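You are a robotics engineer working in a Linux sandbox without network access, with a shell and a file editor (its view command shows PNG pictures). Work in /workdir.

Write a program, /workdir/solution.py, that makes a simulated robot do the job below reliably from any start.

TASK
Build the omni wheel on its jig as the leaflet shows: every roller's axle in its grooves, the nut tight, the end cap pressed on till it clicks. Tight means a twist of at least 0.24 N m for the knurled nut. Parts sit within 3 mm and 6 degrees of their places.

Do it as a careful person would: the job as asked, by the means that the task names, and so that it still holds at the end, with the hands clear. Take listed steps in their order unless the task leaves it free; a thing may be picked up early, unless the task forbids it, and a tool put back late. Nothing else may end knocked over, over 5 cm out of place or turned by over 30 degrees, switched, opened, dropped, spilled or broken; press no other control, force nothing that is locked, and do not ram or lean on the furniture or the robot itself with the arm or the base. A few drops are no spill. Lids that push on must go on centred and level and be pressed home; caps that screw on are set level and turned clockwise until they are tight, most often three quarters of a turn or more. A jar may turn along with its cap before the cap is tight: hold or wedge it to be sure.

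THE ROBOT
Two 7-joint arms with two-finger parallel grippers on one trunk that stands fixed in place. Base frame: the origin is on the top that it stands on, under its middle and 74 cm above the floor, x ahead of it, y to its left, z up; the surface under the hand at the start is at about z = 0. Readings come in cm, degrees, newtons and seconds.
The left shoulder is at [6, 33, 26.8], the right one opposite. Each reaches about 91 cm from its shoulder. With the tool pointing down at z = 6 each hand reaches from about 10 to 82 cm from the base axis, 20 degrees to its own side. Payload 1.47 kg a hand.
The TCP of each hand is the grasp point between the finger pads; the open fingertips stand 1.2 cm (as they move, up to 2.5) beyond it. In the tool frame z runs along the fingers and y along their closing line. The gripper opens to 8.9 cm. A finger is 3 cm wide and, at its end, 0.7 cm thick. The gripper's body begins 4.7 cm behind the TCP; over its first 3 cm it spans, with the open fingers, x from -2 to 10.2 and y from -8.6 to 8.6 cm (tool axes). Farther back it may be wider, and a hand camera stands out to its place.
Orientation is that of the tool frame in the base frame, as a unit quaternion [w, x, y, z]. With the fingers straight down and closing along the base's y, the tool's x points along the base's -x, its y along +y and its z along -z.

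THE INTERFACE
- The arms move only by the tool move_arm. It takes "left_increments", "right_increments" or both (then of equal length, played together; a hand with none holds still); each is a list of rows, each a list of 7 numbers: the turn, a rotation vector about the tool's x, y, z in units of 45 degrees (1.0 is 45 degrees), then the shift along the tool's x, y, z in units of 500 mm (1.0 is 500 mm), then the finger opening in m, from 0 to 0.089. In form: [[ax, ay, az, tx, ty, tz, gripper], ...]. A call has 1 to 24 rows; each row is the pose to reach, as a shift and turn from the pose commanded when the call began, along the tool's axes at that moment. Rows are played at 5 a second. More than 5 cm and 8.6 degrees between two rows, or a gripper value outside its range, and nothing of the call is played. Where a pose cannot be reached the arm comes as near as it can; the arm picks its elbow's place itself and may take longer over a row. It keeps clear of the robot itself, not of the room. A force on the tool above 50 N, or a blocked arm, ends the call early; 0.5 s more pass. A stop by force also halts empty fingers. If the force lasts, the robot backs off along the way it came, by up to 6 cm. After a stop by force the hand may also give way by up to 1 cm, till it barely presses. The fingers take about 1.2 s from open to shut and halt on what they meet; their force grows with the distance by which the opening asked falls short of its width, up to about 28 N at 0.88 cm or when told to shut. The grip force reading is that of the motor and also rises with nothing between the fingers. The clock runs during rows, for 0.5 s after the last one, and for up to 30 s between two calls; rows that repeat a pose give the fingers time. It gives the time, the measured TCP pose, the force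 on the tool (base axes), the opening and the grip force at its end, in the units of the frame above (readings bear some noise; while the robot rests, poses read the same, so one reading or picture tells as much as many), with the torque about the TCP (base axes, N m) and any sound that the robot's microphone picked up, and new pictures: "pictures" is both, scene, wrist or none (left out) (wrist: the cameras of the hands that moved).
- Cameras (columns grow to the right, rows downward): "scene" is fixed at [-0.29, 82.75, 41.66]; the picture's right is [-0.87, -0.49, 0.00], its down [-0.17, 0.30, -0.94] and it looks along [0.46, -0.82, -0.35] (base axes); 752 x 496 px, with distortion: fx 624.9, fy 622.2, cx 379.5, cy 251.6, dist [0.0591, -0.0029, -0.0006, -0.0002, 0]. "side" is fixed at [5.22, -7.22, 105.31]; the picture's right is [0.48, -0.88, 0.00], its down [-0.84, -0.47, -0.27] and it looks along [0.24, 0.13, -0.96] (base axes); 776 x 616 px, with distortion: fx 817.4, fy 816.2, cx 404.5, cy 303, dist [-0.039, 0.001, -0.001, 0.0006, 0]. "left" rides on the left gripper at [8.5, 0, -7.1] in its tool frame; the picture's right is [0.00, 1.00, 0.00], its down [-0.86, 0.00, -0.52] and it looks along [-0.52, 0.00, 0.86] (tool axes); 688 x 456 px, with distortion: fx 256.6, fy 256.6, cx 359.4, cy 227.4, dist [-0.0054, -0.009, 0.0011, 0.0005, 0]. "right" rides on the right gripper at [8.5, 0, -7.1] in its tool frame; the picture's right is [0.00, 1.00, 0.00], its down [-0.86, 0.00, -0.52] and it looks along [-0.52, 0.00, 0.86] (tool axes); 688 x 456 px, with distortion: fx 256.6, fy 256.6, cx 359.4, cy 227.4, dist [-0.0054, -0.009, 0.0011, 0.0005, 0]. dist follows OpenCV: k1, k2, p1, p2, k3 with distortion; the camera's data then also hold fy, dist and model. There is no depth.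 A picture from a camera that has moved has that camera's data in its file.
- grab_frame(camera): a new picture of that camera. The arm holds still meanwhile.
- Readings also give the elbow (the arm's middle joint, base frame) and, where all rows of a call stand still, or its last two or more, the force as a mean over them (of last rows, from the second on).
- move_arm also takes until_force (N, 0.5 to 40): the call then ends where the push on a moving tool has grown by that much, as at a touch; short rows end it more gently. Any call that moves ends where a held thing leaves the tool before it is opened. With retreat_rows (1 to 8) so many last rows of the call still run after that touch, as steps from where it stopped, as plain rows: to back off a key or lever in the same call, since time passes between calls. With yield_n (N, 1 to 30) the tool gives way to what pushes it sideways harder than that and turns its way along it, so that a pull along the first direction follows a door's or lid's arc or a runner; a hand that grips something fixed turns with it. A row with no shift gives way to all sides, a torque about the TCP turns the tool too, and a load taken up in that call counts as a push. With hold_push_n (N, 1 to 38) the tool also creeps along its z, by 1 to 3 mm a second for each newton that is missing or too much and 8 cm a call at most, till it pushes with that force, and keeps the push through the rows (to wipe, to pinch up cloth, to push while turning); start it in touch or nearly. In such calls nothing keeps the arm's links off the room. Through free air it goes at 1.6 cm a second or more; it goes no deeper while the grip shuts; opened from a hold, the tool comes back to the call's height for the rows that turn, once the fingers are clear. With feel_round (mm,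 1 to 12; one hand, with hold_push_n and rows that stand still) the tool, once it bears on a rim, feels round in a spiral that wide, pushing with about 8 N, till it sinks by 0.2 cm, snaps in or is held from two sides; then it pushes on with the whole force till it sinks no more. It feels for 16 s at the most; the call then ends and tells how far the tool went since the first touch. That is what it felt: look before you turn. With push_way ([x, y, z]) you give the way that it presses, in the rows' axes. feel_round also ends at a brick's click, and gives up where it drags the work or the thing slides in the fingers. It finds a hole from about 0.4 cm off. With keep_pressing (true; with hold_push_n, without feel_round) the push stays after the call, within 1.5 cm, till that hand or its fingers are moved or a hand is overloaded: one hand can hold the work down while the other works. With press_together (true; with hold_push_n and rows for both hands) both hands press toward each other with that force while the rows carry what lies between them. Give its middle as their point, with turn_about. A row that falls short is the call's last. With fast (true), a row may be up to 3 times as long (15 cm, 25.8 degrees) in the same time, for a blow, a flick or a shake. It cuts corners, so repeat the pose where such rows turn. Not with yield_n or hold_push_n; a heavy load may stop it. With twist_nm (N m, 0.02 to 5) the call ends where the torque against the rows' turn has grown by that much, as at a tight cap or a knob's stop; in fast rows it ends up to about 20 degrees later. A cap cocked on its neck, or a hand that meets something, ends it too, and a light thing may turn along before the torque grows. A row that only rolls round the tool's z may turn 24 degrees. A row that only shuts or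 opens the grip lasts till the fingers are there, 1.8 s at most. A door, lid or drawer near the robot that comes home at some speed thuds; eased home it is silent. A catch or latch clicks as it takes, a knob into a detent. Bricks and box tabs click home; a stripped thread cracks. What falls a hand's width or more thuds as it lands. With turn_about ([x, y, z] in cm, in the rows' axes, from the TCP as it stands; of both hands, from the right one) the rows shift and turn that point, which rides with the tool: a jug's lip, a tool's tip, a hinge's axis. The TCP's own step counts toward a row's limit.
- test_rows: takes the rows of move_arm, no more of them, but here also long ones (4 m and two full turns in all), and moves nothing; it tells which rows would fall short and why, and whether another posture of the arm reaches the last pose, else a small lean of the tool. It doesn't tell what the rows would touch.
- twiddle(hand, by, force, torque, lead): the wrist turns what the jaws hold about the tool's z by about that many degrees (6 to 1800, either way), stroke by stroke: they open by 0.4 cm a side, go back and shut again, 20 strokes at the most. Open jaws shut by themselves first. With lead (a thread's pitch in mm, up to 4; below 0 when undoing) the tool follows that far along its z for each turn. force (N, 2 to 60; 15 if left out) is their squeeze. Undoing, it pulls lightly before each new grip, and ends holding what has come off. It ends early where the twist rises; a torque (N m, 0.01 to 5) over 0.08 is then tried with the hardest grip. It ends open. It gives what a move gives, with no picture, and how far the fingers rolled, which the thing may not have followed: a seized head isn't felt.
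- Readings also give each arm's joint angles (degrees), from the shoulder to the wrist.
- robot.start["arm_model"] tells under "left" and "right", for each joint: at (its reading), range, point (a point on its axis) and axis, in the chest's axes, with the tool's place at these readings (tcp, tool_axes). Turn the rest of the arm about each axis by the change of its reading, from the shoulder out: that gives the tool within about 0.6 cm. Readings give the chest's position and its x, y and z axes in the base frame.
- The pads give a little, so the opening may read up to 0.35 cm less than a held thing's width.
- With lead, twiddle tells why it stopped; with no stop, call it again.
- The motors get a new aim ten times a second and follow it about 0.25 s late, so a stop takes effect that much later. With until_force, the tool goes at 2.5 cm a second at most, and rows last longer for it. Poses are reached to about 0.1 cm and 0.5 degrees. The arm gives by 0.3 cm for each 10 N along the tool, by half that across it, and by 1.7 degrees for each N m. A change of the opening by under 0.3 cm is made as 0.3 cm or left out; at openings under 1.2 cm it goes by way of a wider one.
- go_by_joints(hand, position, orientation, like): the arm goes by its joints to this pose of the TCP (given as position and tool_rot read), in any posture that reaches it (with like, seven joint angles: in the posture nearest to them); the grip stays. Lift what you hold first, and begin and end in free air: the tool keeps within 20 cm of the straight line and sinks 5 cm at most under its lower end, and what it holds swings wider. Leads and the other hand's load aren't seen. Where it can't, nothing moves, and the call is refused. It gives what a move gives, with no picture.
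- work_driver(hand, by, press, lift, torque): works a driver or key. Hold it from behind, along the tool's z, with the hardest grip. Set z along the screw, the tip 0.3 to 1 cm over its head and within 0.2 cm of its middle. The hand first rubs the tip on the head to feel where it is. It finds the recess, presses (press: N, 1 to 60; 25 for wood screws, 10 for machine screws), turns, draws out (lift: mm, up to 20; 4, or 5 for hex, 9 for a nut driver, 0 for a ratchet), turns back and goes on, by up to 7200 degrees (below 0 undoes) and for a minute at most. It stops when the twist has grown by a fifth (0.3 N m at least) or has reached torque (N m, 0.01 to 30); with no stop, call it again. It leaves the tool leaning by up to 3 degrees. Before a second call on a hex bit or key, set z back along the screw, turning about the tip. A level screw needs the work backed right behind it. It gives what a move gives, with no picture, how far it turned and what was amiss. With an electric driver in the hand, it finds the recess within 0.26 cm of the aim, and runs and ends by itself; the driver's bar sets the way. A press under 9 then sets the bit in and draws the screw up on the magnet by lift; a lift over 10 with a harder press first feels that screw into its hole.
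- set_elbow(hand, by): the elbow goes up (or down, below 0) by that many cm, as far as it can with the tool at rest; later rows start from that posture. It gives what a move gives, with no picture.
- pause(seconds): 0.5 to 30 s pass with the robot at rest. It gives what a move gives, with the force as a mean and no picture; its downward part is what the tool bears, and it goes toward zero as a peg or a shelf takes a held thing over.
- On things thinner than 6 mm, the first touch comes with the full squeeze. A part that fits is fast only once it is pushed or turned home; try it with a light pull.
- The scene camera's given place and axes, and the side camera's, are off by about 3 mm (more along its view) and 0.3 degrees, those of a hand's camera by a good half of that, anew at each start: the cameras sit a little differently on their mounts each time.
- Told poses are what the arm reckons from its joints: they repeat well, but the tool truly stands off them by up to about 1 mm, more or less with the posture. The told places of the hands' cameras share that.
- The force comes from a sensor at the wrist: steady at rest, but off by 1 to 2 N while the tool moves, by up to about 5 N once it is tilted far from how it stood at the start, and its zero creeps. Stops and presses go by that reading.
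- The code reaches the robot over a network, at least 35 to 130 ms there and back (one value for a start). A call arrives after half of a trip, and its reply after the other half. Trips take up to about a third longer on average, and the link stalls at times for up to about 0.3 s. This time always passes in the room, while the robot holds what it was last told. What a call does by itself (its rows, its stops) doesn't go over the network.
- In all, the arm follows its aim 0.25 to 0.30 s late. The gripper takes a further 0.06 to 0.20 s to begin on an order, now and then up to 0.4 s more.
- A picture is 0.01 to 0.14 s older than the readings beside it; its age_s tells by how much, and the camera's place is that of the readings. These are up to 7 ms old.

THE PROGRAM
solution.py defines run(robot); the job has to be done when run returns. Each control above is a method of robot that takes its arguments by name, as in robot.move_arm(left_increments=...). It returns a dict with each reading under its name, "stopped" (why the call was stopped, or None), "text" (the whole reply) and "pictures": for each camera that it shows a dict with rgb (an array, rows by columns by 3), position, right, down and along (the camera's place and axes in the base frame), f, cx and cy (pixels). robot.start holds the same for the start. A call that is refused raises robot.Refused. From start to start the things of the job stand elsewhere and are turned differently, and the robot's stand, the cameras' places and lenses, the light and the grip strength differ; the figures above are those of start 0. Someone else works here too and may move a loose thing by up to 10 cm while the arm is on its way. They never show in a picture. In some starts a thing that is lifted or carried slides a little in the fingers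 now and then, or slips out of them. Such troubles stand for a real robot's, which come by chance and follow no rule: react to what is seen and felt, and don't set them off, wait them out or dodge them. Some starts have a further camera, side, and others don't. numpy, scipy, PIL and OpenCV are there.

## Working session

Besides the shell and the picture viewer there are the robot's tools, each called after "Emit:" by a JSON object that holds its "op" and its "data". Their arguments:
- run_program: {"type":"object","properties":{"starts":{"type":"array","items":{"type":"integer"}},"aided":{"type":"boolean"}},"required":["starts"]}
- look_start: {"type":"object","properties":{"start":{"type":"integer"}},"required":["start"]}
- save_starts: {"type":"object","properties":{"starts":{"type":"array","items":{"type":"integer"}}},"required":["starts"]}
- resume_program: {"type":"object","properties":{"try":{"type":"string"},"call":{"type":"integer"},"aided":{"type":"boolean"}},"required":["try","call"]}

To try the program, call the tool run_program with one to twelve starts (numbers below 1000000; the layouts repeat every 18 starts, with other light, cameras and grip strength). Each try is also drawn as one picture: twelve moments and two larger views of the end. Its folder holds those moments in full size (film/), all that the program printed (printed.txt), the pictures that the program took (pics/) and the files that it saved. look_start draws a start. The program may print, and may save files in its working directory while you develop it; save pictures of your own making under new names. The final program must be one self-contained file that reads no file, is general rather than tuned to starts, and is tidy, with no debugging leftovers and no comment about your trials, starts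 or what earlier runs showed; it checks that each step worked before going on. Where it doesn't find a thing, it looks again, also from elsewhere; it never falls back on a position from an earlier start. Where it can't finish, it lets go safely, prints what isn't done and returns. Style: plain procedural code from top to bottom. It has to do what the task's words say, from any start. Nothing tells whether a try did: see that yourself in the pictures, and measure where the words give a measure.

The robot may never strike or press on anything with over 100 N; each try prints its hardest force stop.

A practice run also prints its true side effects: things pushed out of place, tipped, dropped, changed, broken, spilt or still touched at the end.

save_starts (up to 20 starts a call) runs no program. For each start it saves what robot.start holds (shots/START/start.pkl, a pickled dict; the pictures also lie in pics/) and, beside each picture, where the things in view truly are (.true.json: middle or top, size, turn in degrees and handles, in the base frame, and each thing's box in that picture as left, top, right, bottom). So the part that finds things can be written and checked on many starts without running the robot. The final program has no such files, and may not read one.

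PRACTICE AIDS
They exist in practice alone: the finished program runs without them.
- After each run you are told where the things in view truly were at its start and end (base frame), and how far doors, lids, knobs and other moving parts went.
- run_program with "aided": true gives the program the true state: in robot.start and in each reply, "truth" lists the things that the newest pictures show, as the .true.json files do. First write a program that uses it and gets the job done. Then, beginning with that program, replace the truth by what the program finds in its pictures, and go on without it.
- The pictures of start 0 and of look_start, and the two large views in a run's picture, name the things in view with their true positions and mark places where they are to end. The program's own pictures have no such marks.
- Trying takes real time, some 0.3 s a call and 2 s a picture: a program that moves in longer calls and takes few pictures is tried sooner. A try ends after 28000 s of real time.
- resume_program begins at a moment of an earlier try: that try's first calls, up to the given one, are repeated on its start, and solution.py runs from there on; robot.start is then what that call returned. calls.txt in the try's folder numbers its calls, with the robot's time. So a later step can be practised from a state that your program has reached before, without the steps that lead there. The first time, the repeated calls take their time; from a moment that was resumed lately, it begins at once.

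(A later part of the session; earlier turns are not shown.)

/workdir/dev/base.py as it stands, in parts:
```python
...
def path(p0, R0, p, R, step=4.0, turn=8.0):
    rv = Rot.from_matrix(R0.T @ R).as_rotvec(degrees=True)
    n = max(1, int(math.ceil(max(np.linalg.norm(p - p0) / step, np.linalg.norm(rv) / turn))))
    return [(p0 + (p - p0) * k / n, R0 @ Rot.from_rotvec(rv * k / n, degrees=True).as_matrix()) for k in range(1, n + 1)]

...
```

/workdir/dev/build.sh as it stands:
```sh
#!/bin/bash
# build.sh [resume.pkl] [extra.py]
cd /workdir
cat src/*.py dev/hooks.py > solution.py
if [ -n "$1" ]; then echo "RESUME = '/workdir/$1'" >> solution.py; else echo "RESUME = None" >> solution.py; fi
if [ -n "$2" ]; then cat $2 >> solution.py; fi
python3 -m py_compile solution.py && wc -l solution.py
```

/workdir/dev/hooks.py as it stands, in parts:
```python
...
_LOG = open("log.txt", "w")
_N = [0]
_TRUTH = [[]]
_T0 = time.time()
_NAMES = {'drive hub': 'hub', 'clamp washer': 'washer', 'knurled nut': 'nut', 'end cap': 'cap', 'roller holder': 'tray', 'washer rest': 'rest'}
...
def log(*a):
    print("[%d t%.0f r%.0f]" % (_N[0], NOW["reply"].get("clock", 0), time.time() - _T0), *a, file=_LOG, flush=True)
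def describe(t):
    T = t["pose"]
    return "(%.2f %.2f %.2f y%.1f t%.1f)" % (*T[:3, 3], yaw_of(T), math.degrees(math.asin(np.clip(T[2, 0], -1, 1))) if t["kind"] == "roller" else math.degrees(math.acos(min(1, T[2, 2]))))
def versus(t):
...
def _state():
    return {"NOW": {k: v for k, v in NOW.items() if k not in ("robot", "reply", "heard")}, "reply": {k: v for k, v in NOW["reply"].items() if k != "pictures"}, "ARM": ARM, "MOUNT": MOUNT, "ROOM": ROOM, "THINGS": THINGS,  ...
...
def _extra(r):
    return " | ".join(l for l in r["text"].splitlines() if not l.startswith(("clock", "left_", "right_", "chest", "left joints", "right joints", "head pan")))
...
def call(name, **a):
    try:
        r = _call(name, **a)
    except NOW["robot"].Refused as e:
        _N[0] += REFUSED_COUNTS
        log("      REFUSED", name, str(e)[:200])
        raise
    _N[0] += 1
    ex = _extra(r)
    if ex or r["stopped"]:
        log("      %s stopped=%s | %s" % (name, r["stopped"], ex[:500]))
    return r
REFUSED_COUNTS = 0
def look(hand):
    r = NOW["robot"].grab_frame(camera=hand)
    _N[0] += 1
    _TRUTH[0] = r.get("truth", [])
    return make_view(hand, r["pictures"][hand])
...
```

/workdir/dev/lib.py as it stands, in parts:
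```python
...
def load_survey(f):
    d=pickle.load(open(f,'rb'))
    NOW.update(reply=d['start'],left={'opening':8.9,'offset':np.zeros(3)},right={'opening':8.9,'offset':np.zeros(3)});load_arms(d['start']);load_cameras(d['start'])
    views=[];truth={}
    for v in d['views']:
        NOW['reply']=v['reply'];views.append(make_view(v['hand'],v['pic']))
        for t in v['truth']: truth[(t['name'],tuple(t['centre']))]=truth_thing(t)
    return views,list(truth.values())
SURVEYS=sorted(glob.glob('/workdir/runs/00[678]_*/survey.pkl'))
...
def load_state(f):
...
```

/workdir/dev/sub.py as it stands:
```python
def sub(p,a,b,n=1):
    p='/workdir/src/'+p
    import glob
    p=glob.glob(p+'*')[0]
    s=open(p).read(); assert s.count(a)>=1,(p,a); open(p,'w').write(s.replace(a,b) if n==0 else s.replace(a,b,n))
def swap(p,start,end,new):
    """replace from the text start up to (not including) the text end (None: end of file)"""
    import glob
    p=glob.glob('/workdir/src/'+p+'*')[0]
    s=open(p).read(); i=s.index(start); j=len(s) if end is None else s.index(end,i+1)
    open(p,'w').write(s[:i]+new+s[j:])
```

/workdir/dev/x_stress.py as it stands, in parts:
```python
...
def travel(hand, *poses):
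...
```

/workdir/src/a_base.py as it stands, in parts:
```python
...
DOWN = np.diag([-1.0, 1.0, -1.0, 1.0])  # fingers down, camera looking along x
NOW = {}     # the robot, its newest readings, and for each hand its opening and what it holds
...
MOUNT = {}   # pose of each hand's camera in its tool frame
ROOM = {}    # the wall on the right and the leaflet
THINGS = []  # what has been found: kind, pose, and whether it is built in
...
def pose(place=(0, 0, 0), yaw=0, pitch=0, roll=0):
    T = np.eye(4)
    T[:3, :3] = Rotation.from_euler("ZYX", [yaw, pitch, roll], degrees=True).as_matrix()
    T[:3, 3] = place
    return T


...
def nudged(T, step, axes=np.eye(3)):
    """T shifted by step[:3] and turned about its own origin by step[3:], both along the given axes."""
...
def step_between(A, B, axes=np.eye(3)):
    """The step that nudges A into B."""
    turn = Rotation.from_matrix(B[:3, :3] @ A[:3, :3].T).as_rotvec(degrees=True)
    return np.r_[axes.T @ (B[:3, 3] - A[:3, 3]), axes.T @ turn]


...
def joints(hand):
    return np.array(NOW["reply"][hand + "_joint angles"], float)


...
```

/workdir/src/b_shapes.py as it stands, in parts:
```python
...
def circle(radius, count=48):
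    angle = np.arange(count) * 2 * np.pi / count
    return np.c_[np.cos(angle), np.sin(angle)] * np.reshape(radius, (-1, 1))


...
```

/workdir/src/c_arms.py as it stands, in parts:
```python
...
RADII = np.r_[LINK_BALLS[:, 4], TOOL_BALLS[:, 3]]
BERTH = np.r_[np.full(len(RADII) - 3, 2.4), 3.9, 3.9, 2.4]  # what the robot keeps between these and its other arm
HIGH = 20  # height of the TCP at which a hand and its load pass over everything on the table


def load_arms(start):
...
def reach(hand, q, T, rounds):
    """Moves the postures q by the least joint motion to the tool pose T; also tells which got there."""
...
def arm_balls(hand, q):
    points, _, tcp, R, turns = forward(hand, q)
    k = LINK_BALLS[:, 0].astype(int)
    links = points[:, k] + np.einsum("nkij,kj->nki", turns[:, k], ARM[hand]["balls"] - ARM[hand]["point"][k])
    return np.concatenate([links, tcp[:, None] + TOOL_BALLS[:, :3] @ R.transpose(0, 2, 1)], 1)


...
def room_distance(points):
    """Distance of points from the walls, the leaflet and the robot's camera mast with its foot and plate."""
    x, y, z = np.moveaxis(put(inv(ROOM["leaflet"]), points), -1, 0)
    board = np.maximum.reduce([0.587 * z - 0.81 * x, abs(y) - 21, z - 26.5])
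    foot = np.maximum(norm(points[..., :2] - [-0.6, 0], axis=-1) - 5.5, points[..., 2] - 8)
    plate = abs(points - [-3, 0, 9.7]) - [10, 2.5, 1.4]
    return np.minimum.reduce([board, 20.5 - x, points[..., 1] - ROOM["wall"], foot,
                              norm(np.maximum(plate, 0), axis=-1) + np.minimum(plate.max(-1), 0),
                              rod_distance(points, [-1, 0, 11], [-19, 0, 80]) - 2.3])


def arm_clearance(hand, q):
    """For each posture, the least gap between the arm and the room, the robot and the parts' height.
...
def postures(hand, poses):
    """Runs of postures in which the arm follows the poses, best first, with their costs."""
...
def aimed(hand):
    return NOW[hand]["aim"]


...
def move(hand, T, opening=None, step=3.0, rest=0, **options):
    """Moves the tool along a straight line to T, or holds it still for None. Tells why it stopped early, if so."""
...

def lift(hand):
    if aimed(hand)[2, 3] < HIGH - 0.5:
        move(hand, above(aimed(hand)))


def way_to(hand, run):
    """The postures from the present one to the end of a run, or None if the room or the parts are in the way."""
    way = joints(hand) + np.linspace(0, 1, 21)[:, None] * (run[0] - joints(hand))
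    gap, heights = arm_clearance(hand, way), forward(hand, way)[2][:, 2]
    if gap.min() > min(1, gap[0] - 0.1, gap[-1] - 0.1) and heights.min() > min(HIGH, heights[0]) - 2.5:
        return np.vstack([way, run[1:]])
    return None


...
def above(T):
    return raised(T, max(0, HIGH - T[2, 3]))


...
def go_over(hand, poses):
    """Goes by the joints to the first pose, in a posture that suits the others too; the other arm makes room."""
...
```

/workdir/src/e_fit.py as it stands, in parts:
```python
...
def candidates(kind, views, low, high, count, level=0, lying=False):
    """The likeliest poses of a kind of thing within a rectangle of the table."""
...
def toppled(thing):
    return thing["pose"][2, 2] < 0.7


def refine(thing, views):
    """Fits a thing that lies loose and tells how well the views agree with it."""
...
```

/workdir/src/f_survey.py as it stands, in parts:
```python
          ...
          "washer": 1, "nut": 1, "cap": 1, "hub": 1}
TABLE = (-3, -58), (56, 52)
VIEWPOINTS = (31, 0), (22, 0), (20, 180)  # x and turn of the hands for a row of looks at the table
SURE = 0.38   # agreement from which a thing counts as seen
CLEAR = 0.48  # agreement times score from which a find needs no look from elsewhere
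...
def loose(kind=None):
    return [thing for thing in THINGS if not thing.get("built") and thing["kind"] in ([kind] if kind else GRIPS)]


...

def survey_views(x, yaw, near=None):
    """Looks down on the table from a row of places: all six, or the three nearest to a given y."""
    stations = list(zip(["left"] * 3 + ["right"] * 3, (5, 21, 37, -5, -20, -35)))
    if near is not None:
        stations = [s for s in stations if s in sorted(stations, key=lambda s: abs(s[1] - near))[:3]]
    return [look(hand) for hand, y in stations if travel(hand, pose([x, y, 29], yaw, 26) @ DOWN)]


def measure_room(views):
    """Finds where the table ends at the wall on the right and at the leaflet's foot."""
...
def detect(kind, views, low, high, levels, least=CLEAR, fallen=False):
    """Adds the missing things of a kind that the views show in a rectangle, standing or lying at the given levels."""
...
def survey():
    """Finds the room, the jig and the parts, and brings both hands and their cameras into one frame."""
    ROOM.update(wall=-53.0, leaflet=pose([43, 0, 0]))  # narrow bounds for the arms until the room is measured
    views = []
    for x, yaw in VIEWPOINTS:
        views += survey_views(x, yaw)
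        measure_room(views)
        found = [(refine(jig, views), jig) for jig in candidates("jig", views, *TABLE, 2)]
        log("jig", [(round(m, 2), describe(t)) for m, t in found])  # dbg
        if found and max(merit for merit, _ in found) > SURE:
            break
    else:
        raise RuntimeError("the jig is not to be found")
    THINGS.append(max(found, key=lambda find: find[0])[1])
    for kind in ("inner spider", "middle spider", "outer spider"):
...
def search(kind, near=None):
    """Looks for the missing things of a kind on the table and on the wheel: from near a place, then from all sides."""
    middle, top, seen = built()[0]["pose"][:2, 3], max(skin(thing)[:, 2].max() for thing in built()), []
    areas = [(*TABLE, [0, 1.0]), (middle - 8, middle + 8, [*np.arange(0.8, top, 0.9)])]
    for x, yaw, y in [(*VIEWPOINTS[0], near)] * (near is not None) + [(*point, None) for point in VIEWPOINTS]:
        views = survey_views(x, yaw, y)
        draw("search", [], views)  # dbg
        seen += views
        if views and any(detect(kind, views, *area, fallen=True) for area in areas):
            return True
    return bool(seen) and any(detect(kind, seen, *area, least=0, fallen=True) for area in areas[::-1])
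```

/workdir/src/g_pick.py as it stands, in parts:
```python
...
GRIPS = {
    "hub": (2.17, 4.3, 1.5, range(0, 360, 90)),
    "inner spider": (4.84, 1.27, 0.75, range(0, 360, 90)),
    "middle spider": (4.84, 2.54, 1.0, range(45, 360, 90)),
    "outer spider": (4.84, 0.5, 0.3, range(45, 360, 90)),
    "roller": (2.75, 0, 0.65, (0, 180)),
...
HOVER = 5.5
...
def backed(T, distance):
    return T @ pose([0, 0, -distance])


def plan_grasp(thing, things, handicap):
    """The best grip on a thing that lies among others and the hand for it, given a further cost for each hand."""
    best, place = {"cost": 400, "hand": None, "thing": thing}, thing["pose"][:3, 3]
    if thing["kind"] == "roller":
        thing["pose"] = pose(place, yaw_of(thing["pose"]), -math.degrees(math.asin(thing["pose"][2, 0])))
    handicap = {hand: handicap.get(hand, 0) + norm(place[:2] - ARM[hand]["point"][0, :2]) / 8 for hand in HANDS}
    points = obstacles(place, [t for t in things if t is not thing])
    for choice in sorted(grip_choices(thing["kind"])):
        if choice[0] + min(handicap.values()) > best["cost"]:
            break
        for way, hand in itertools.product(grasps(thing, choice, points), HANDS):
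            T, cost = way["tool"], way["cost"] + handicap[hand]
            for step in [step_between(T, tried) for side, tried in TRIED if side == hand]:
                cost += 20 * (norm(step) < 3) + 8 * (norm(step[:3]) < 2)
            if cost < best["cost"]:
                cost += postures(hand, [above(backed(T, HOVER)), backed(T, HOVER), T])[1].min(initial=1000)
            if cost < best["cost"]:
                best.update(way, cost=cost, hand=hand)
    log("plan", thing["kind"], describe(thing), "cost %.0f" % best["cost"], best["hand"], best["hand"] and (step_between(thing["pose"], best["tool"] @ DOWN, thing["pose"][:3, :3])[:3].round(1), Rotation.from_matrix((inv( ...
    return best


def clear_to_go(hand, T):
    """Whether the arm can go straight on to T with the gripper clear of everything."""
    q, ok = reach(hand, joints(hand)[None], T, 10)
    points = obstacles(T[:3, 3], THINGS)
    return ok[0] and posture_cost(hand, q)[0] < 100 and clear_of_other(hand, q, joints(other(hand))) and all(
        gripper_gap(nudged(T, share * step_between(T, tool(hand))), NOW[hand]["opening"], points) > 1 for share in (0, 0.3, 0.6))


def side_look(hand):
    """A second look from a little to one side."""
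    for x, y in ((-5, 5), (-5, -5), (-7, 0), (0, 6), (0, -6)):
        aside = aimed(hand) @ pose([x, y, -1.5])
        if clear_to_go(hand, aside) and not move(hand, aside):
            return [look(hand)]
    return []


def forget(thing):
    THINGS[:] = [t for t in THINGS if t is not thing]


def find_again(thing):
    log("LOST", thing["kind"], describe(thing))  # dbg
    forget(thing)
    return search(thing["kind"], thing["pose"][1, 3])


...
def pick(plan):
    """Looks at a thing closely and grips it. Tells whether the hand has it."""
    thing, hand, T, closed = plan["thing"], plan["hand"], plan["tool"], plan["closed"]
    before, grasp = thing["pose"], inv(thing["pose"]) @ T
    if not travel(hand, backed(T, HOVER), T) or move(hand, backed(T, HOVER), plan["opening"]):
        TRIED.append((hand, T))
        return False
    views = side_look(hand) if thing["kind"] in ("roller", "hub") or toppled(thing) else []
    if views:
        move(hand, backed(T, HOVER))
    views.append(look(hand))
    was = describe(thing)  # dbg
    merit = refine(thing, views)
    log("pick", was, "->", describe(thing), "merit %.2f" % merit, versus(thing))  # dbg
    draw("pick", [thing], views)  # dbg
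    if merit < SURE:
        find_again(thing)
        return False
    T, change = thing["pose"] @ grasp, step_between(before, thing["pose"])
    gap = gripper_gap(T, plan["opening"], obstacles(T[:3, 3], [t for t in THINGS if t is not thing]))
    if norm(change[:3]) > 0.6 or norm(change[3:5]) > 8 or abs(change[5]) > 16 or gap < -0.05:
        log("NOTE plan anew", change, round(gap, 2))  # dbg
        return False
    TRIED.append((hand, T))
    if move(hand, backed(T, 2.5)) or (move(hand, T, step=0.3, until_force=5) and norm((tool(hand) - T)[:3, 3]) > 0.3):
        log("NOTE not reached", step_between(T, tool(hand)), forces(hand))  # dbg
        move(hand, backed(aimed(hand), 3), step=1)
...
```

```bash
cd /workdir && sed -i 's/math.acos(min(1, T\[2, 2\]))/math.acos(np.clip(T[2, 2], -1, 1))/' dev/hooks.py dev/lib.py && cat > dev/x_back.py <<'EOF'
def build_wheel():
    for hand, y, yaws in (("right", -12, (180, 215, 250)), ("left", 12, (180, 145))):
        for yaw in yaws:
            for z, pitch in ((45, -35), (35, -25), (30, -10)):
                T = pose([36, y, z], yaw, pitch) @ DOWN
                if travel(hand, T):
                    v = look(hand)
                    cv2.imwrite("back_%s_%d.jpg" % (hand, yaw), (255 * (v["lens"]["rgb"][..., ::-1] / 255.) ** .65).astype(np.uint8))
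                    pickle.dump({"views": [{k: v[k] for k in ("hand", "tool", "opening", "lens")}], "state": _state()}, open("back_%s_%d.pkl" % (hand, yaw), "wb"))
                    log("looked", hand, yaw, z, pitch, joints(hand), ROOM["wall"])
                    break
EOF
dev/build.sh runs/033_start64/c047.pkl dev/x_back.py
```

```text
1736 solution.py
```

Emit:
{"op": "resume_program", "data": {"try": "033_start64", "call": 47, "aided": true}}

```text
start 64: the program ran to its end; ended at 120 s after 13 calls; force stops 0; side effects: none; picture: runs/034_start64/film.png
truly, at the start (base frame, cm): drive hub middle [9.1, 11.0, 4.5], turned 2.0 degrees; inner spider middle [16.3, -8.3, 0.8], turned -73.0 degrees; middle spider middle [38.3, -6.1, 1.5], turned -109.0 degrees; outer spider middle [28.7, -29.1, 0.5], turned -147.0 degrees; clamp washer middle [44.2, 27.1, 1.2], turned -90.0 degrees; roller middle [23.2, 30.2, 2.0], turned -89.0 degrees; roller middle [17.3, 3.5, 1.4], turned -78.0 degrees; roller middle [42.8, 9.6, 1.4], turned -102.0 degrees; roller middle [23.3, 16.4, 2.0], turned -89.0 degrees; roller middle [29.3, 10.0, 2.2], turned -105.0 degrees; roller middle [34.5, 28.1, 2.0], turned -86.0 degrees; roller middle [34.9, 23.5, 2.0], turned -86.0 degrees; roller middle [35.2, 18.9, 2.0], turned -86.0 degrees; knurled nut middle [14.1, 17.8, 0.7], turned 16.0 degrees; end cap middle [36.4, 11.8, 0.8], turned 70.0 degrees; leaflet middle [57.9, 5.1, 13.3], turned -91.0 degrees
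truly, at the end (base frame, cm): drive hub middle [9.1, 11.0, 4.5], turned 2.0 degrees; inner spider middle [16.3, -8.3, 0.8], turned -73.0 degrees; middle spider middle [38.3, -6.1, 1.5], turned -109.0 degrees; outer spider middle [28.7, -29.1, 0.5], turned -147.0 degrees; clamp washer middle [44.2, 27.1, 1.2], turned -90.0 degrees; roller middle [23.2, 30.2, 2.0], turned -89.0 degrees; roller middle [17.3, 3.5, 1.4], turned -78.0 degrees; roller middle [42.8, 9.6, 1.4], turned -102.0 degrees; roller middle [23.3, 16.4, 2.0], turned -89.0 degrees; roller middle [29.3, 10.0, 2.2], turned -105.0 degrees; roller middle [34.5, 28.1, 2.0], turned -86.0 degrees; roller middle [34.9, 23.5, 2.0], turned -86.0 degrees; roller middle [35.2, 18.9, 2.0], turned -86.0 degrees; knurled nut middle [14.1, 17.8, 0.7], turned 16.0 degrees; end cap middle [36.4, 11.8, 0.8], turned 70.0 degrees; roller holder middle [34.7, 25.8, 1.1], turned -86.0 degrees
Not built in: hub, inner spider, roller, roller, roller, roller, middle spider, roller, roller, roller, roller, outer spider, washer, nut, cap
```

```bash
cd /workdir && cat runs/034_start64/log.txt | cut -c1-200; cat dev/cat.py; python3 - <<'EOF'
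import cv2,glob,numpy as np
fs=sorted(glob.glob('/workdir/runs/034_start64/back_*.jpg'));print(fs)
ims=[cv2.putText(cv2.imread(f),f.split('/')[-1],(5,20),0,.6,(0,0,255),2) for f in fs]
while len(ims)%2: ims.append(ims[0]*0)
cv2.imwrite('/workdir/pics/a.png',np.vstack([np.hstack(ims[k:k+2]) for k in range(0,len(ims),2)]))
EOF
```

```text
[47 t97 r66] [('jig', '(29.03 5.47 -0.00 y0.1 t0.0)'), ('tray', '(34.67 25.68 -0.00 y94.4 t0.0)'), ('tray', '(23.27 22.91 -0.00 y90.7 t0.0)'), ('inner spider', '(16.29 -8.31 0.00 y16.6 t0.0)'), ('midd
[50 t101 r70] looked right 180 45 -35 [ 23.9  10.   -0.4  68.8  18.1 132.3  32.1] -54.2
[52 t103 r74] looked right 215 45 -35 [ 29.3  16.7   7.8  58.6  -0.9 139.8   1.9] -54.2
[54 t105 r76] looked right 250 45 -35 [ 38.8  10.2   9.3  68.7 -19.2 132.7 -30.8] -54.2
[57 t114 r85] looked left 180 45 -35 [ 31.   10.4  -9.   68.4  19.2 132.9  30.6] -54.2
[59 t116 r88] looked left 145 45 -35 [ 35.6  16.9  -0.7  58.1   0.  140.   -0.2] -54.2
import sys,glob,cv2,numpy as np
# cat.py size cols files... -> pics/a.png
size,cols=int(sys.argv[1]),int(sys.argv[2])
fs=[f for p in sys.argv[3:] for f in sorted(glob.glob('/workdir/runs/'+p))]
ims=[cv2.imread(f) for f in fs]
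ims=[cv2.resize(i,(size,int(size*ims[0].shape[0]/ims[0].shape[1])),interpolation=cv2.INTER_AREA) for i in ims]
while len(ims)%cols: ims.append(ims[0]*0)
cv2.imwrite('/workdir/pics/a.png',np.vstack([np.hstack(ims[k:k+cols]) for k in range(0,len(ims),cols)]))
print([f.split('/')[-1] for f in fs])
['/workdir/runs/034_start64/back_left_145.jpg', '/workdir/runs/034_start64/back_left_180.jpg', '/workdir/runs/034_start64/back_right_180.jpg', '/workdir/runs/034_start64/back_right_215.jpg', '/workdir/runs/034_start64/back_right_250.jpg']
```

View /workdir/pics/a.png

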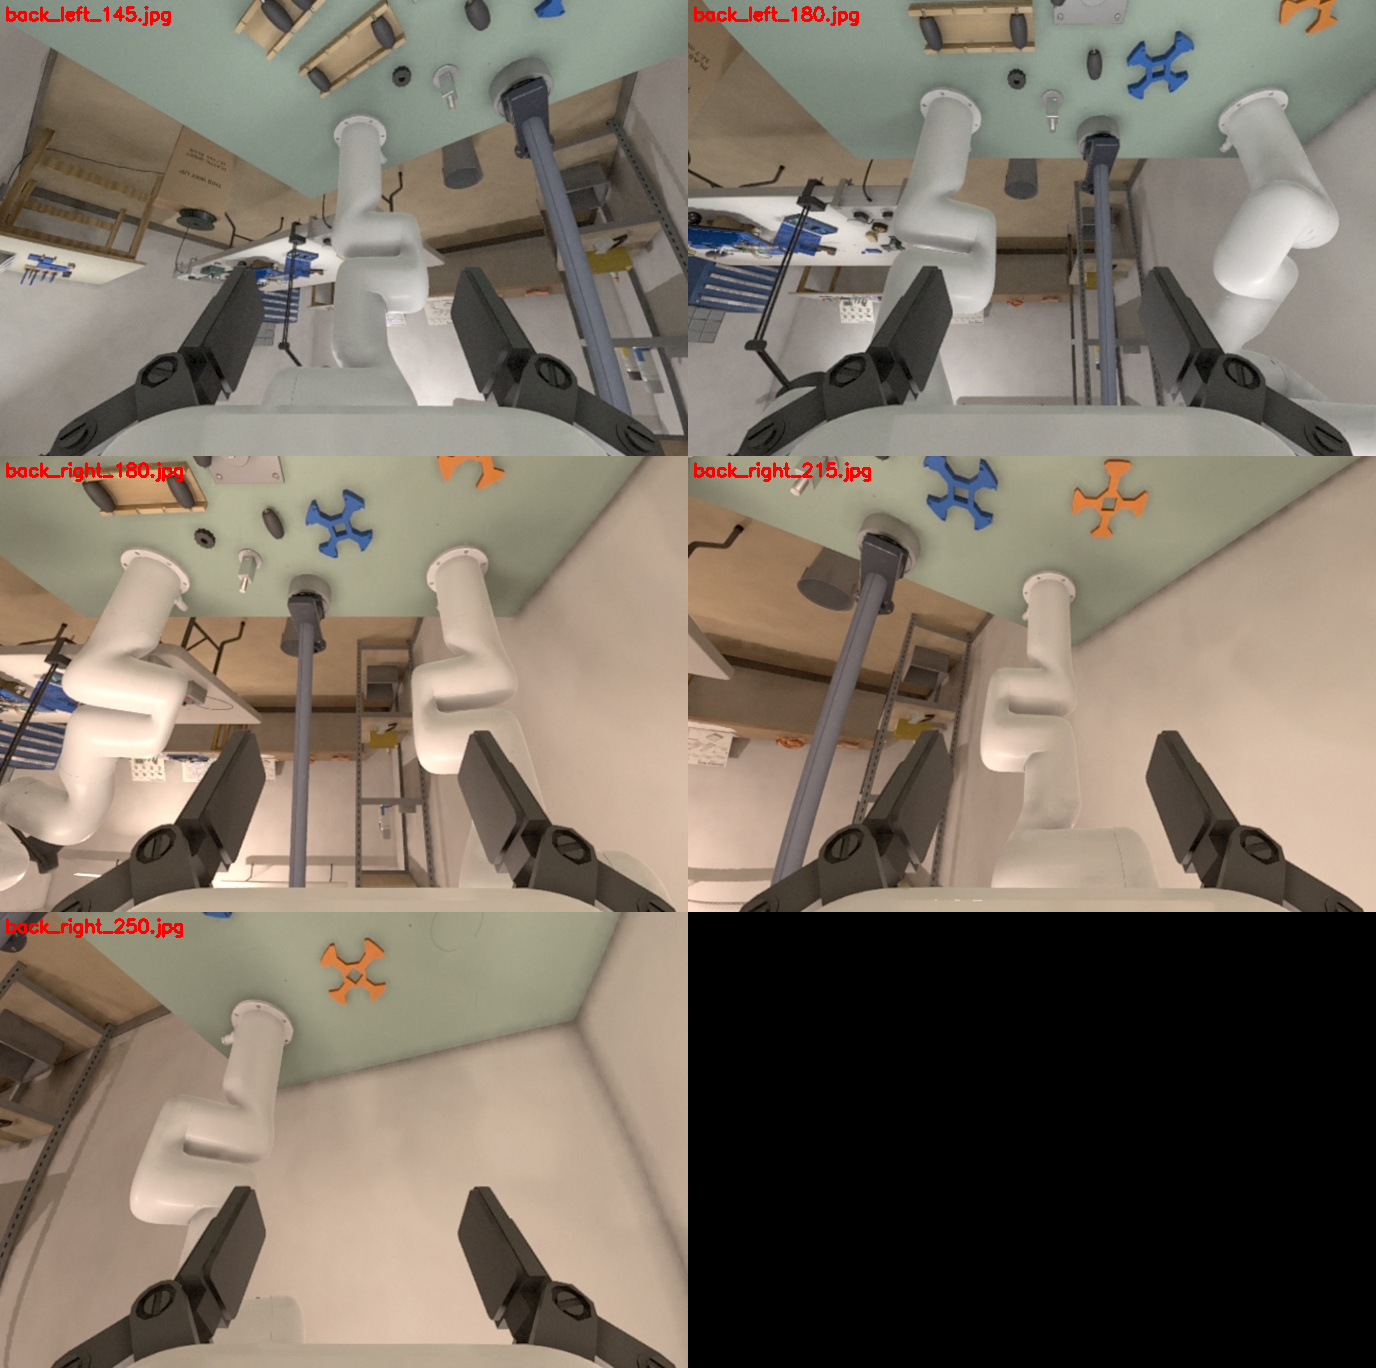

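```bash
cd /workdir && python3 - <<'EOF'
s=open('dev/hooks.py').read()
s=s.replace('''    _N[0] += 1
    ex = _extra(r)
''','''    _N[0] += 1
    ex = _extra(r)
    if "leaflet" in ROOM:
        h = a.get("hand") or ("left" if "left_increments" in a else "right")
        gap = arm_clearance(h, joints(h)[None])[0]
        off = abs(joints(h) - a["like"]).max() if "like" in a else 0
        print(_N[0], name, h, *joints(h), "gap %.1f off %.0f" % (gap, off), "LEANT" * ("leant" in ex), file=_JOINTS, flush=True)
        if gap < 0.3 or off > 25 or "leant" in ex:
            log("      NOTE posture", name, h, joints(h), "gap %.1f" % gap, "asked", np.round(a.get("like", [])))
''').replace('_N = [0]\n','_N = [0]\n_JOINTS = open("joints.txt", "w")\n')
open('dev/hooks.py','w').write(s)
EOF
cat > dev/x_back.py <<'EOF'
def build_wheel():
    for y in (-5, -20, -35):
        T = pose([20, y, 29], 180, 26) @ DOWN
        log(y, travel("right", T), joints("right"), NOW["reply"]["right_elbow"])
        b = arm_balls("right", joints("right")[None])[0]
        log((b[:, 1] - RADII - ROOM["wall"]).round(1))
        r = NOW["robot"].grab_frame(camera="scene")
        cv2.imwrite("scene%d.jpg" % -y, r["pictures"]["scene"]["rgb"][..., ::-1])
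        if y == -20:
            if go_over("left", [pose([36, 12, 45], 200, -40) @ DOWN]):
                v = look("left")
                cv2.imwrite("back.jpg", (255 * (v["lens"]["rgb"][..., ::-1] / 255.) ** .65).astype(np.uint8))
EOF
dev/build.sh runs/033_start64/c047.pkl dev/x_back.py
```

```text
1745 solution.py
```

Emit:
{"op": "resume_program", "data": {"try": "033_start64", "call": 47, "aided": false}}

```text
start 64: the program ran to its end; ended at 118 s after 11 calls; force stops 0; side effects: none; picture: runs/035_start64/film.png
truly, at the start (base frame, cm): drive hub middle [9.1, 11.0, 4.5], turned 2.0 degrees; inner spider middle [16.3, -8.3, 0.8], turned -73.0 degrees; middle spider middle [38.3, -6.1, 1.5], turned -109.0 degrees; outer spider middle [28.7, -29.1, 0.5], turned -147.0 degrees; clamp washer middle [44.2, 27.1, 1.2], turned -90.0 degrees; roller middle [23.2, 30.2, 2.0], turned -89.0 degrees; roller middle [17.3, 3.5, 1.4], turned -78.0 degrees; roller middle [42.8, 9.6, 1.4], turned -102.0 degrees; roller middle [23.3, 16.4, 2.0], turned -89.0 degrees; roller middle [29.3, 10.0, 2.2], turned -105.0 degrees; roller middle [34.5, 28.1, 2.0], turned -86.0 degrees; roller middle [34.9, 23.5, 2.0], turned -86.0 degrees; roller middle [35.2, 18.9, 2.0], turned -86.0 degrees; knurled nut middle [14.1, 17.8, 0.7], turned 16.0 degrees; end cap middle [36.4, 11.8, 0.8], turned 70.0 degrees; leaflet middle [57.9, 5.1, 13.3], turned -91.0 degrees
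truly, at the end (base frame, cm): drive hub middle [9.1, 11.0, 4.5], turned 2.0 degrees; inner spider middle [16.3, -8.3, 0.8], turned -73.0 degrees; middle spider middle [38.3, -6.1, 1.5], turned -109.0 degrees; outer spider middle [28.7, -29.1, 0.5], turned -147.0 degrees; clamp washer middle [44.2, 27.1, 1.2], turned -90.0 degrees; roller middle [23.2, 30.2, 2.0], turned -89.0 degrees; roller middle [17.3, 3.5, 1.4], turned -78.0 degrees; roller middle [42.8, 9.6, 1.4], turned -102.0 degrees; roller middle [23.3, 16.4, 2.0], turned -89.0 degrees; roller middle [29.3, 10.0, 2.2], turned -105.0 degrees; roller middle [34.5, 28.1, 2.0], turned -86.0 degrees; roller middle [34.9, 23.5, 2.0], turned -86.0 degrees; roller middle [35.2, 18.9, 2.0], turned -86.0 degrees; knurled nut middle [14.1, 17.8, 0.7], turned 16.0 degrees; end cap middle [36.4, 11.8, 0.8], turned 70.0 degrees; roller holder middle [34.7, 25.8, 1.1], turned -86.0 degrees
Not built in: hub, inner spider, roller, roller, roller, roller, middle spider, roller, roller, roller, roller, outer spider, washer, nut, cap
```

```bash
cd /workdir && tail -n +2 runs/035_start64/log.txt | cut -c1-260; cat runs/035_start64/joints.txt; python3 dev/cat.py 690 2 '035_start64/scene*.jpg' '035_start64/back.jpg'
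```

```text
[49 t101 r3] -5 True [ 27.3 -55.   39.9 145.9  11.   66.4  54.2] [-14.81, -39.9, 46.9]
[49 t101 r3] [22.2 19.2 14.4  9.4  8.7  9.1  4.6 11.  19.4 25.5 29.6 32.  35.2 38.7 44.7 44.9 44.9 45.2 46.9 47.7 46.9 42.5 51.5 46.8]
[50 t103 r6] -20 True [ 12.7 -93.8  26.7 160.9  19.6  86.4  20.3] [-23.3, -37.21, 29.49]
[50 t103 r6] [22.8 21.1 16.8 12.3 11.8 11.8  4.5  8.4 15.3 20.9 22.2 20.8 21.5 27.1 29.6 29.8 29.8 30.2 31.9 32.7 31.9 27.5 36.5 31.7]
[54 t114 r16] -35 True [ -26.8 -103.6   -1.4  165.2   10.3   94.8  -23.9] [-20.61, -19.71, 25.02]
[54 t114 r16] [22.3 25.8 25.  24.1 26.9 29.3 21.8 21.  22.9 24.8 21.6 15.9 12.4 17.9 14.7 14.9 14.9 15.2 16.9 17.7 16.9 12.5 21.5 16.7]
48 move_arm right 56.4 -7.2 0.6 129.7 0.1 57.4 -33.0 gap 10.6 off 0 
49 go_by_joints right 27.3 -55.0 39.9 145.9 11.0 66.4 54.2 gap 4.6 off 0 
50 go_by_joints right 12.7 -93.8 26.7 160.9 19.6 86.4 20.3 gap 4.5 off 8 
51 go_by_joints left 21.4 5.2 -5.4 78.1 28.9 127.1 47.5 gap 10.6 off 6 
53 go_by_joints left -37.1 -45.1 21.2 134.4 14.9 88.8 158.0 gap 10.6 off 0 
54 go_by_joints right -26.8 -103.6 -1.4 165.2 10.3 94.8 -23.9 gap 4.3 off 0 
55 go_by_joints right -37.2 -45.3 21.3 134.5 14.9 88.8 157.9 gap 10.6 off 0 
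['scene20.jpg', 'scene35.jpg', 'scene5.jpg', 'back.jpg']
```

View /workdir/pics/a.png

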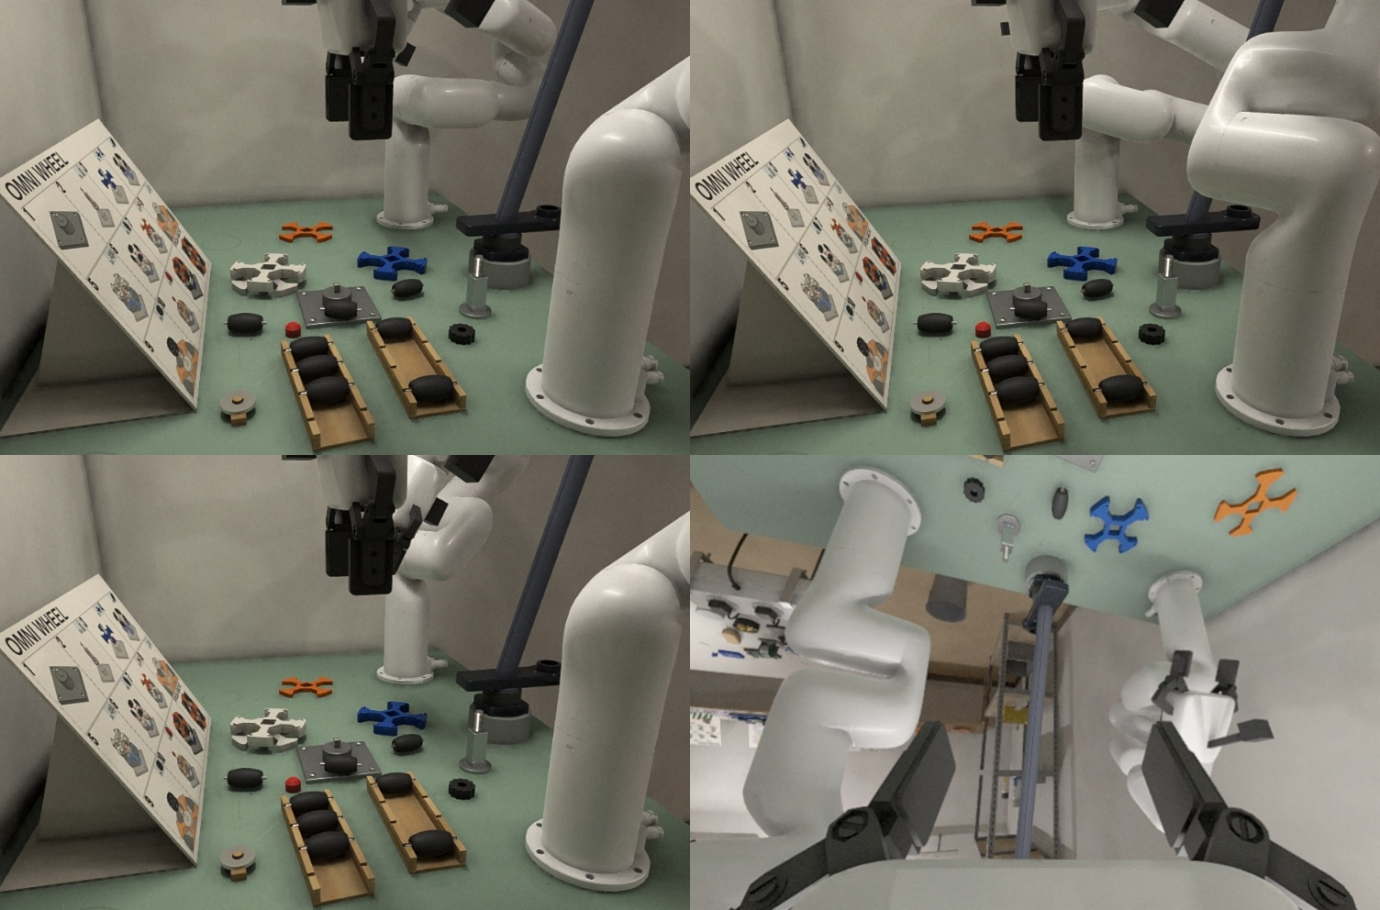

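```bash
cd /workdir && cp -r src /tmp/src_bak5 && python3 - <<'EOF'
import sys; sys.path.insert(0,'dev')
from sub import *
sub('c_', '''"""Distance of points from the walls, the leaflet and the robot's camera mast with its foot and plate."""''',
 '''"""Distance of points from the walls, the unseen room behind, the leaflet, and the mast with its foot and plate."""''')
sub('c_', '''[board, 20.5 - x, points[..., 1] - ROOM["wall"], foot,''', '''[board, 20.5 - x, points[..., 1] - ROOM["wall"], points[..., 0] - REAR, foot,''')
sub('c_', '''HIGH = 20  # height of the TCP at which a hand and its load pass over everything on the table
''', '''HIGH = 20   # height of the TCP at which a hand and its load pass over everything on the table
REAR = -24  # the elbows stay ahead of this x
''')
EOF
cat > dev/t8.py <<'EOF'
from lib import *
import lib,sys
lib.log=lambda *a: None
part=int(sys.argv[1])
for f in SURVEYS[part::2]:
    views,truth=load_survey(f)
    measure_room(views)
    jig=candidates('jig',views,*TABLE,1)[0]; jig['built']=True
    THINGS[:]=[jig]+[t for t in truth if t['kind'] in list(GRIPS)+['rest']]
    detect('tray',views,*TABLE,[0])
    out=[]
    for t in loose():
        if t['pose'][0,3]>27: continue
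        cs=[]
        for rear in (-99,-24):
            lib.REAR=rear
            p=plan_grasp(t,THINGS,{}); cs.append((round(p['cost']),p['hand']))
        if abs(cs[0][0]-cs[1][0])>2: out.append('%s(%.0f,%.0f) %s;'%(t['kind'][:5],*t['pose'][:2,3],cs))
    print(int(f.split('start')[1].split('/')[0])%18,jig['pose'][:2,3].round(),round(ROOM['wall'],1),' '.join(out),flush=True)
EOF
cd dev && export OMP_NUM_THREADS=1 OPENBLAS_NUM_THREADS=1 && (time python3 t8.py 0 > /tmp/t8a.txt 2>&1 & python3 t8.py 1 > /tmp/t8b.txt 2>&1; wait); cat /tmp/t8a.txt /tmp/t8b.txt
```

```text
0 [29.  5.] -54.0 
2 [29.  5.] -53.8 
4 [29.  6.] -54.2 
6 [29. -5.] -64.4 
8 [ 24. -10.] -69.6 
10 [29.  5.] -54.8 
12 [29.  5.] -54.4 
14 [29.  5.] -54.0 rolle(24,37) [(47, 'left'), (53, 'left')];
16 [24.  1.] -59.4 
1 [29.  1.] -59.4 
3 [29.  5.] -54.4 
5 [29.  5.] -54.2 
7 [29.  5.] -53.8 
9 [29.  5.] -54.6 
11 [29.  5.] -54.2 
13 [24.  0.] -59.0 
15 [24.  0.] -59.6 
17 [29.  5.] -53.8 
real	1m56.234s
user	1m54.357s
sys	0m0.861s
```

```bash
cd /workdir/dev && cat > t10.py <<'EOF'
from lib import *
load_state('033_start64/c047.pkl')
st=list(zip(["left"] * 3 + ["right"] * 3, (5, 21, 37, -5, -20, -35)))
for x,yaw,pitch in [(31,0,26),(22,0,26),(20,180,26),(24,180,26),(24,180,10),(28,180,10),(28,180,0),(32,180,0),(20,180,0),(22,90,26),(22,-90,26),(14,0,26),(16,0,40)]:
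    out=[]
    for h,y in st:
        T=pose([x,y,29],yaw,pitch)@DOWN
        r,c=postures(h,[T])
        out.append('%5.0f(J2 %4.0f)'%(c[0],r[0][0][1]) if len(c) else '      --      ')
    print(x,yaw,pitch,*out, 'cam x %.0f'%(T@MOUNT['left'])[0,3], (T@MOUNT['left'])[:3,2])
EOF
python3 t10.py
```

```text
31 0 26     3(J2   -4)     2(J2  -19)     5(J2  -39)     5(J2   -4)     5(J2  -18)    10(J2  -31) cam x 27 [ 0.09 -0.   -1.  ]
22 0 26     3(J2  -17)     2(J2  -36)     3(J2  -50)     4(J2  -17)     6(J2  -35)     8(J2  -44) cam x 18 [ 0.09 -0.   -1.  ]
20 180 26     7(J2  -48)     7(J2  -80)    27(J2 -111)     8(J2  -54)       --          46(J2 -103) cam x 24 [-0.09  0.   -1.  ]
24 180 26     7(J2  -38)     7(J2  -75)    10(J2 -105)     6(J2  -48)       --          57(J2  -97) cam x 28 [-0.09  0.   -1.  ]
24 180 10     6(J2  -33)     5(J2  -63)     7(J2  -85)     5(J2  -36)    37(J2  -64)    34(J2  -81) cam x 31 [-0.36  0.   -0.93]
28 180 10     6(J2  -29)     5(J2  -55)     7(J2  -75)     3(J2  -30)     8(J2  -56)    20(J2  -70) cam x 35 [-0.36  0.   -0.93]
28 180 0     5(J2  -24)     5(J2  -46)     5(J2  -56)     3(J2  -24)     4(J2  -46)     5(J2  -54) cam x 36 [-0.51  0.   -0.86]
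32 180 0     5(J2  -19)     5(J2  -39)     5(J2  -43)     2(J2  -19)     4(J2  -38)     3(J2  -44) cam x 40 [-0.51  0.   -0.86]
20 180 0     6(J2  -33)     5(J2  -62)     7(J2  -83)     5(J2  -36)    38(J2  -63)    32(J2  -78) cam x 28 [-0.51  0.   -0.86]
22 90 26     5(J2  -52)     4(J2  -77)     5(J2  -53)     5(J2  -10)     7(J2  -42)    40(J2  -63) cam x 22 [ 0.    0.09 -1.  ]
22 -90 26     8(J2  -10)     7(J2  -39)     8(J2  -65)     9(J2  -54)       --          16(J2  -56) cam x 22 [-0.   -0.09 -1.  ]
14 0 26     4(J2  -27)     3(J2  -52)    40(J2  -65)     5(J2  -27)     9(J2  -51)    60(J2  -60) cam x 10 [ 0.09 -0.   -1.  ]
16 0 40     4(J2  -17)     3(J2  -36)    12(J2  -48)     5(J2  -17)     6(J2  -35)    25(J2  -42) cam x 14 [-0.16 -0.   -0.99]
```

```bash
cd /workdir && python3 - <<'EOF'
import sys; sys.path.insert(0,'dev')
from sub import *
swap('c_', 'def lift(hand):', 'def way_to(', '''def gap_on_line(hand, T):
    """The least clearance of the arm if the tool goes straight to T."""
    here, q, gaps = aimed(hand), joints(hand)[None], []
    for share in np.linspace(0.2, 1, 5):
        q, ok = reach(hand, q, nudged(here, share * step_between(here, T)), 6)
        gaps.append(arm_clearance(hand, q)[0] - 9 * (not ok[0]))
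    return min(gaps)


def lift(hand):
    """Raises the hand to the height for travelling: straight up, or aslant if the arm needs the room."""
    if aimed(hand)[2, 3] < HIGH - 0.5:
        ends = [nudged(above(aimed(hand)), [*shift, 0]) for shift in [(0, 0), *circle(2, 8), *circle(4, 8)]]
        end = next((T for T in ends if gap_on_line(hand, T) > 0), None)
        log("NOTE lift aslant", None if end is None else (end - ends[0])[:2, 3]) if end is not ends[0] else None  # dbg
        move(hand, max(ends, key=lambda T: gap_on_line(hand, T)) if end is None else end)


''')
swap('g_', 'def side_look(hand):', 'def forget(', '''def side_look(hand):
    """A look from a little to one side; the hand comes back."""
    here, views = aimed(hand), []
    for x, y in ((-5, 5), (-5, -5), (-7, 0), (0, 6), (0, -6)):
        if not views and clear_to_go(hand, here @ pose([x, y, -1.5])):
            views = [] if move(hand, here @ pose([x, y, -1.5])) else [look(hand)]
            move(hand, here)
    return views


''')
sub('g_', '''def find_again(thing):
    log("LOST", thing["kind"], describe(thing))  # dbg
    forget(thing)
    return search(thing["kind"], thing["pose"][1, 3])
''', '''def find_again(thing, views=()):
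    """Looks for a thing that isn't where it was: close by in the given views, then all over the table."""
    log("LOST", thing["kind"], describe(thing))  # dbg
    forget(thing)
    place = thing["pose"][:2, 3]
    if not (views and detect(thing["kind"], views, place - 5, place + 5, [0, 1.0], fallen=True)):
        search(thing["kind"], place[1])
''')
sub('g_', '''    views = side_look(hand) if thing["kind"] in ("roller", "hub") or toppled(thing) else []
    if views:
        move(hand, backed(T, HOVER))
    views.append(look(hand))
    was = describe(thing)  # dbg
    merit = refine(thing, views)
''', '''    was = describe(thing)  # dbg
    for twice in [False] * (thing["kind"] not in ("roller", "hub") and not toppled(thing)) + [True]:
        thing["pose"], views = before, (side_look(hand) if twice else []) + [look(hand)]
        merit = refine(thing, views)
        if merit > SURE:
            break
''')
sub('g_', '''    if merit < SURE:
        find_again(thing)
        return False
    T, change''', '''    if merit < SURE:
        find_again(thing, views)
        return False
    T, change''')
sub('g_', '''math.degrees(math.asin(thing["pose"][2, 0])))''', '''math.degrees(math.asin(np.clip(thing["pose"][2, 0], -1, 1))))''')
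sub('f_', '''TABLE = (-3, -58), (56, 52)
VIEWPOINTS = (31, 0), (22, 0), (20, 180)  # x and turn of the hands for a row of looks at the table
''', '''TABLE = (-8, -58), (56, 52)
VIEWPOINTS = (31, 0, 26), (22, 0, 26), (28, 180, 10), (16, 0, 40)  # x, turn and lean of the hands for a row of looks
''')
sub('f_', 'def survey_views(x, yaw, near=None):', 'def survey_views(viewpoint, near=None):')
sub('f_', '''    stations = list(zip(["left"] * 3 + ["right"] * 3, (5, 21, 37, -5, -20, -35)))
''', '''    x, yaw, pitch = viewpoint
    stations = list(zip(["left"] * 3 + ["right"] * 3, (5, 21, 37, -5, -20, -35)))
''')
sub('f_', 'pose([x, y, 29], yaw, 26)', 'pose([x, y, 29], yaw, pitch)')
sub('f_', '''    for x, yaw in VIEWPOINTS:
        views += survey_views(x, yaw)
''', '''    for viewpoint in VIEWPOINTS:
        views += survey_views(viewpoint)
''')
sub('f_', '''    for x, yaw, y in [(*VIEWPOINTS[0], near)] * (near is not None) + [(*point, None) for point in VIEWPOINTS]:
        views = survey_views(x, yaw, y)
''', '''    for viewpoint, y in [(VIEWPOINTS[0], near)] * (near is not None) + [(point, None) for point in VIEWPOINTS]:
        views = survey_views(viewpoint, y)
''')
EOF
python3 dev/ev.py 033_start61 | head -30; python3 dev/ev.py 033_start65 | head -30
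```

```text
== 033_start61
149 NOTE FORCED DROP inner spider [26.56 2.95 19.96]
151 LOST inner spider (32.16 8.63 19.97 y-17.0 t179.9)
163 pick (19.39 -4.14 0.00 y13.2 t0.0) -> (19.63 -4.02 0.00 y12.3 t0.0) merit 0.32 | true-est [-0.13 -0.08 0.37] dyaw 0.7 tilt 176
163 LOST inner spider (19.63 -4.02 0.00 y12.3 t0.0)
175 pick (19.39 -4.06 0.00 y13.5 t0.0) -> (19.64 -4.03 0.00 y12.6 t0.0) merit 0.30 | true-est [-0.14 -0.07 0.37] dyaw 0.4 tilt 176
175 LOST inner spider (19.64 -4.03 0.00 y12.6 t0.0)
187 pick (19.38 -4.08 0.00 y13.3 t0.0) -> (19.63 -4.00 0.00 y12.5 t0.0) merit 0.30 | true-est [-0.13 -0.1 0.37] dyaw 0.5 tilt 176
   repeats: {'LOSTinnerspider(yt)': 15, 'pick(yt)>(yt)merit|tru': 14}
== 033_start65
74 wiggle to 0.01 F [-1.6, 1.9, 4.4] M [0.14, 0.19, -0.01] w 2.21
93 grip [-0.03 0.01 0.45 0.01 -0.15 -0.] merit 0.71 1 | true-est [-0.04 0.02 -0.08] dyaw -0.3 tilt 0
147 NOTE FORCED DROP roller [23.55 9.06 20.01]
149 LOST roller (30.87 12.18 20.01 y-175.3 t0.6)
175 NOTE FORCED DROP roller [32.8 10.14 20.06]
177 LOST roller (25.18 12.54 20.02 y85.5 t1.0)
330 pick (21.75 13.50 1.36 y157.7 t1.4) -> (21.77 13.16 1.62 y145.1 t18.3) merit 0.00 | true-est [2.73 7.04 0.28] dyaw -10.1 tilt 164
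330 LOST roller (21.77 13.16 1.62 y145.1 t18.3)
417 NOTE plan anew [-0.09 0.13 0.1 -9.04 -6. -0.99] 0.29
   repeats: {}
```

```bash
cd /workdir && for f in runs/0*/log.txt; do awk -v f=$f '/LOST/ && ($0 ~ /spider|washer|nut|cap|hub/) && ($0 ~ / t1[0-9][0-9]\.|t[0-9.]+\)$/) {split($0,a,"("); split(a[2],b," "); if (b[3]>5) {lost=$0; want=1}} want && / pick / {print f, substr(lost,1,70), "=>", substr($0,index($0,"->")); want=0}' $f; done | cut -c1-230; echo; grep -c "FORCED DROP" runs/033*/log.txt; grep -h "FORCED DROP" runs/0*/log.txt | awk '{print $7,$8}' | sed 's/\[.*//' | sort | uniq -c
```

```text
runs/017_start40/log.txt [533 t874 r826] LOST outer spider (29.94 -8.93 12.33 y-44.9 t151.7) => -> (28.90 -10.47 -0.00 y5.8 t0.0) merit 0.93 | true-est [ 0.   -0.03  0.06] dyaw 0.2 tilt 0
runs/023_start43/log.txt [503 t910 r945] LOST outer spider (47.00 -28.80 17.08 y71.8 t179.7) => -> (46.78 -28.83 -0.00 y26.9 t0.0) merit 0.88 | true-est [0.02 0.13 0.06] dyaw 0.1 tilt 0
runs/023_start52/log.txt [284 t516 r484] LOST middle spider (35.44 -14.47 20.02 y-45.0 t179.9) => -> (35.45 -14.38 0.00 y-0.9 t0.0) merit 0.83 | true-est [-0.05 -0.12  0.04] dyaw -0.1 tilt 0
runs/032_start58/log.txt [450 t741 r647] LOST outer spider (31.91 -22.04 15.63 y36.6 t179.9) => -> (31.99 -22.31 0.00 y81.6 t0.0) merit 0.90 | true-est [0.01 0.01 0.06] dyaw 0.4 tilt 0
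runs/033_start61/log.txt [151 t305 r347] LOST inner spider (32.16 8.63 19.97 y-17.0 t179.9) => -> (19.63 -4.02 0.00 y12.3 t0.0) merit 0.32 | true-est [-0.13 -0.08  0.37] dyaw 0.7 tilt 176
runs/033_start62/log.txt [62 t149 r227] LOST hub (20.95 -11.45 19.99 y88.1 t179.8) => -> (42.08 0.31 2.50 y3.3 t103.0) merit 0.64 | true-est [0.04 0.07 0.01] dyaw 26.7 tilt 102
runs/033_start62/log.txt [637 t1116 r1267] LOST washer (25.51 -7.63 20.01 y-89.9 t179.8) => -> (29.64 -2.27 -0.00 y-0.0 t0.0) merit 0.92 | true-est [-0.04  0.07  0.  ] dyaw 20.0 tilt 0
runs/033_start62/log.txt [711 t1245 r1422] LOST nut (25.44 -9.22 20.00 y26.2 t179.9) => -> (33.22 -7.36 0.00 y0.7 t0.0) merit 0.73 | true-est [-0.02  0.06 -0.  ] dyaw 0.3 tilt 0
runs/033_start64/log.txt [379 t727 r791] LOST middle spider (38.32 -6.18 20.03 y26.3 t179.9) => -> (38.29 -7.15 0.00 y70.2 t0.0) merit 0.83 | true-est [0.01 0.05 0.04] dyaw -0.2 tilt 0

runs/033_start60/log.txt:2
runs/033_start61/log.txt:1
runs/033_start62/log.txt:6
runs/033_start64/log.txt:6
runs/033_start65/log.txt:2
runs/033_start66/log.txt:1
      1 hub 
      1 inner spider
      1 nut 
      1 outer spider
     13 roller 
      1 washer 
```

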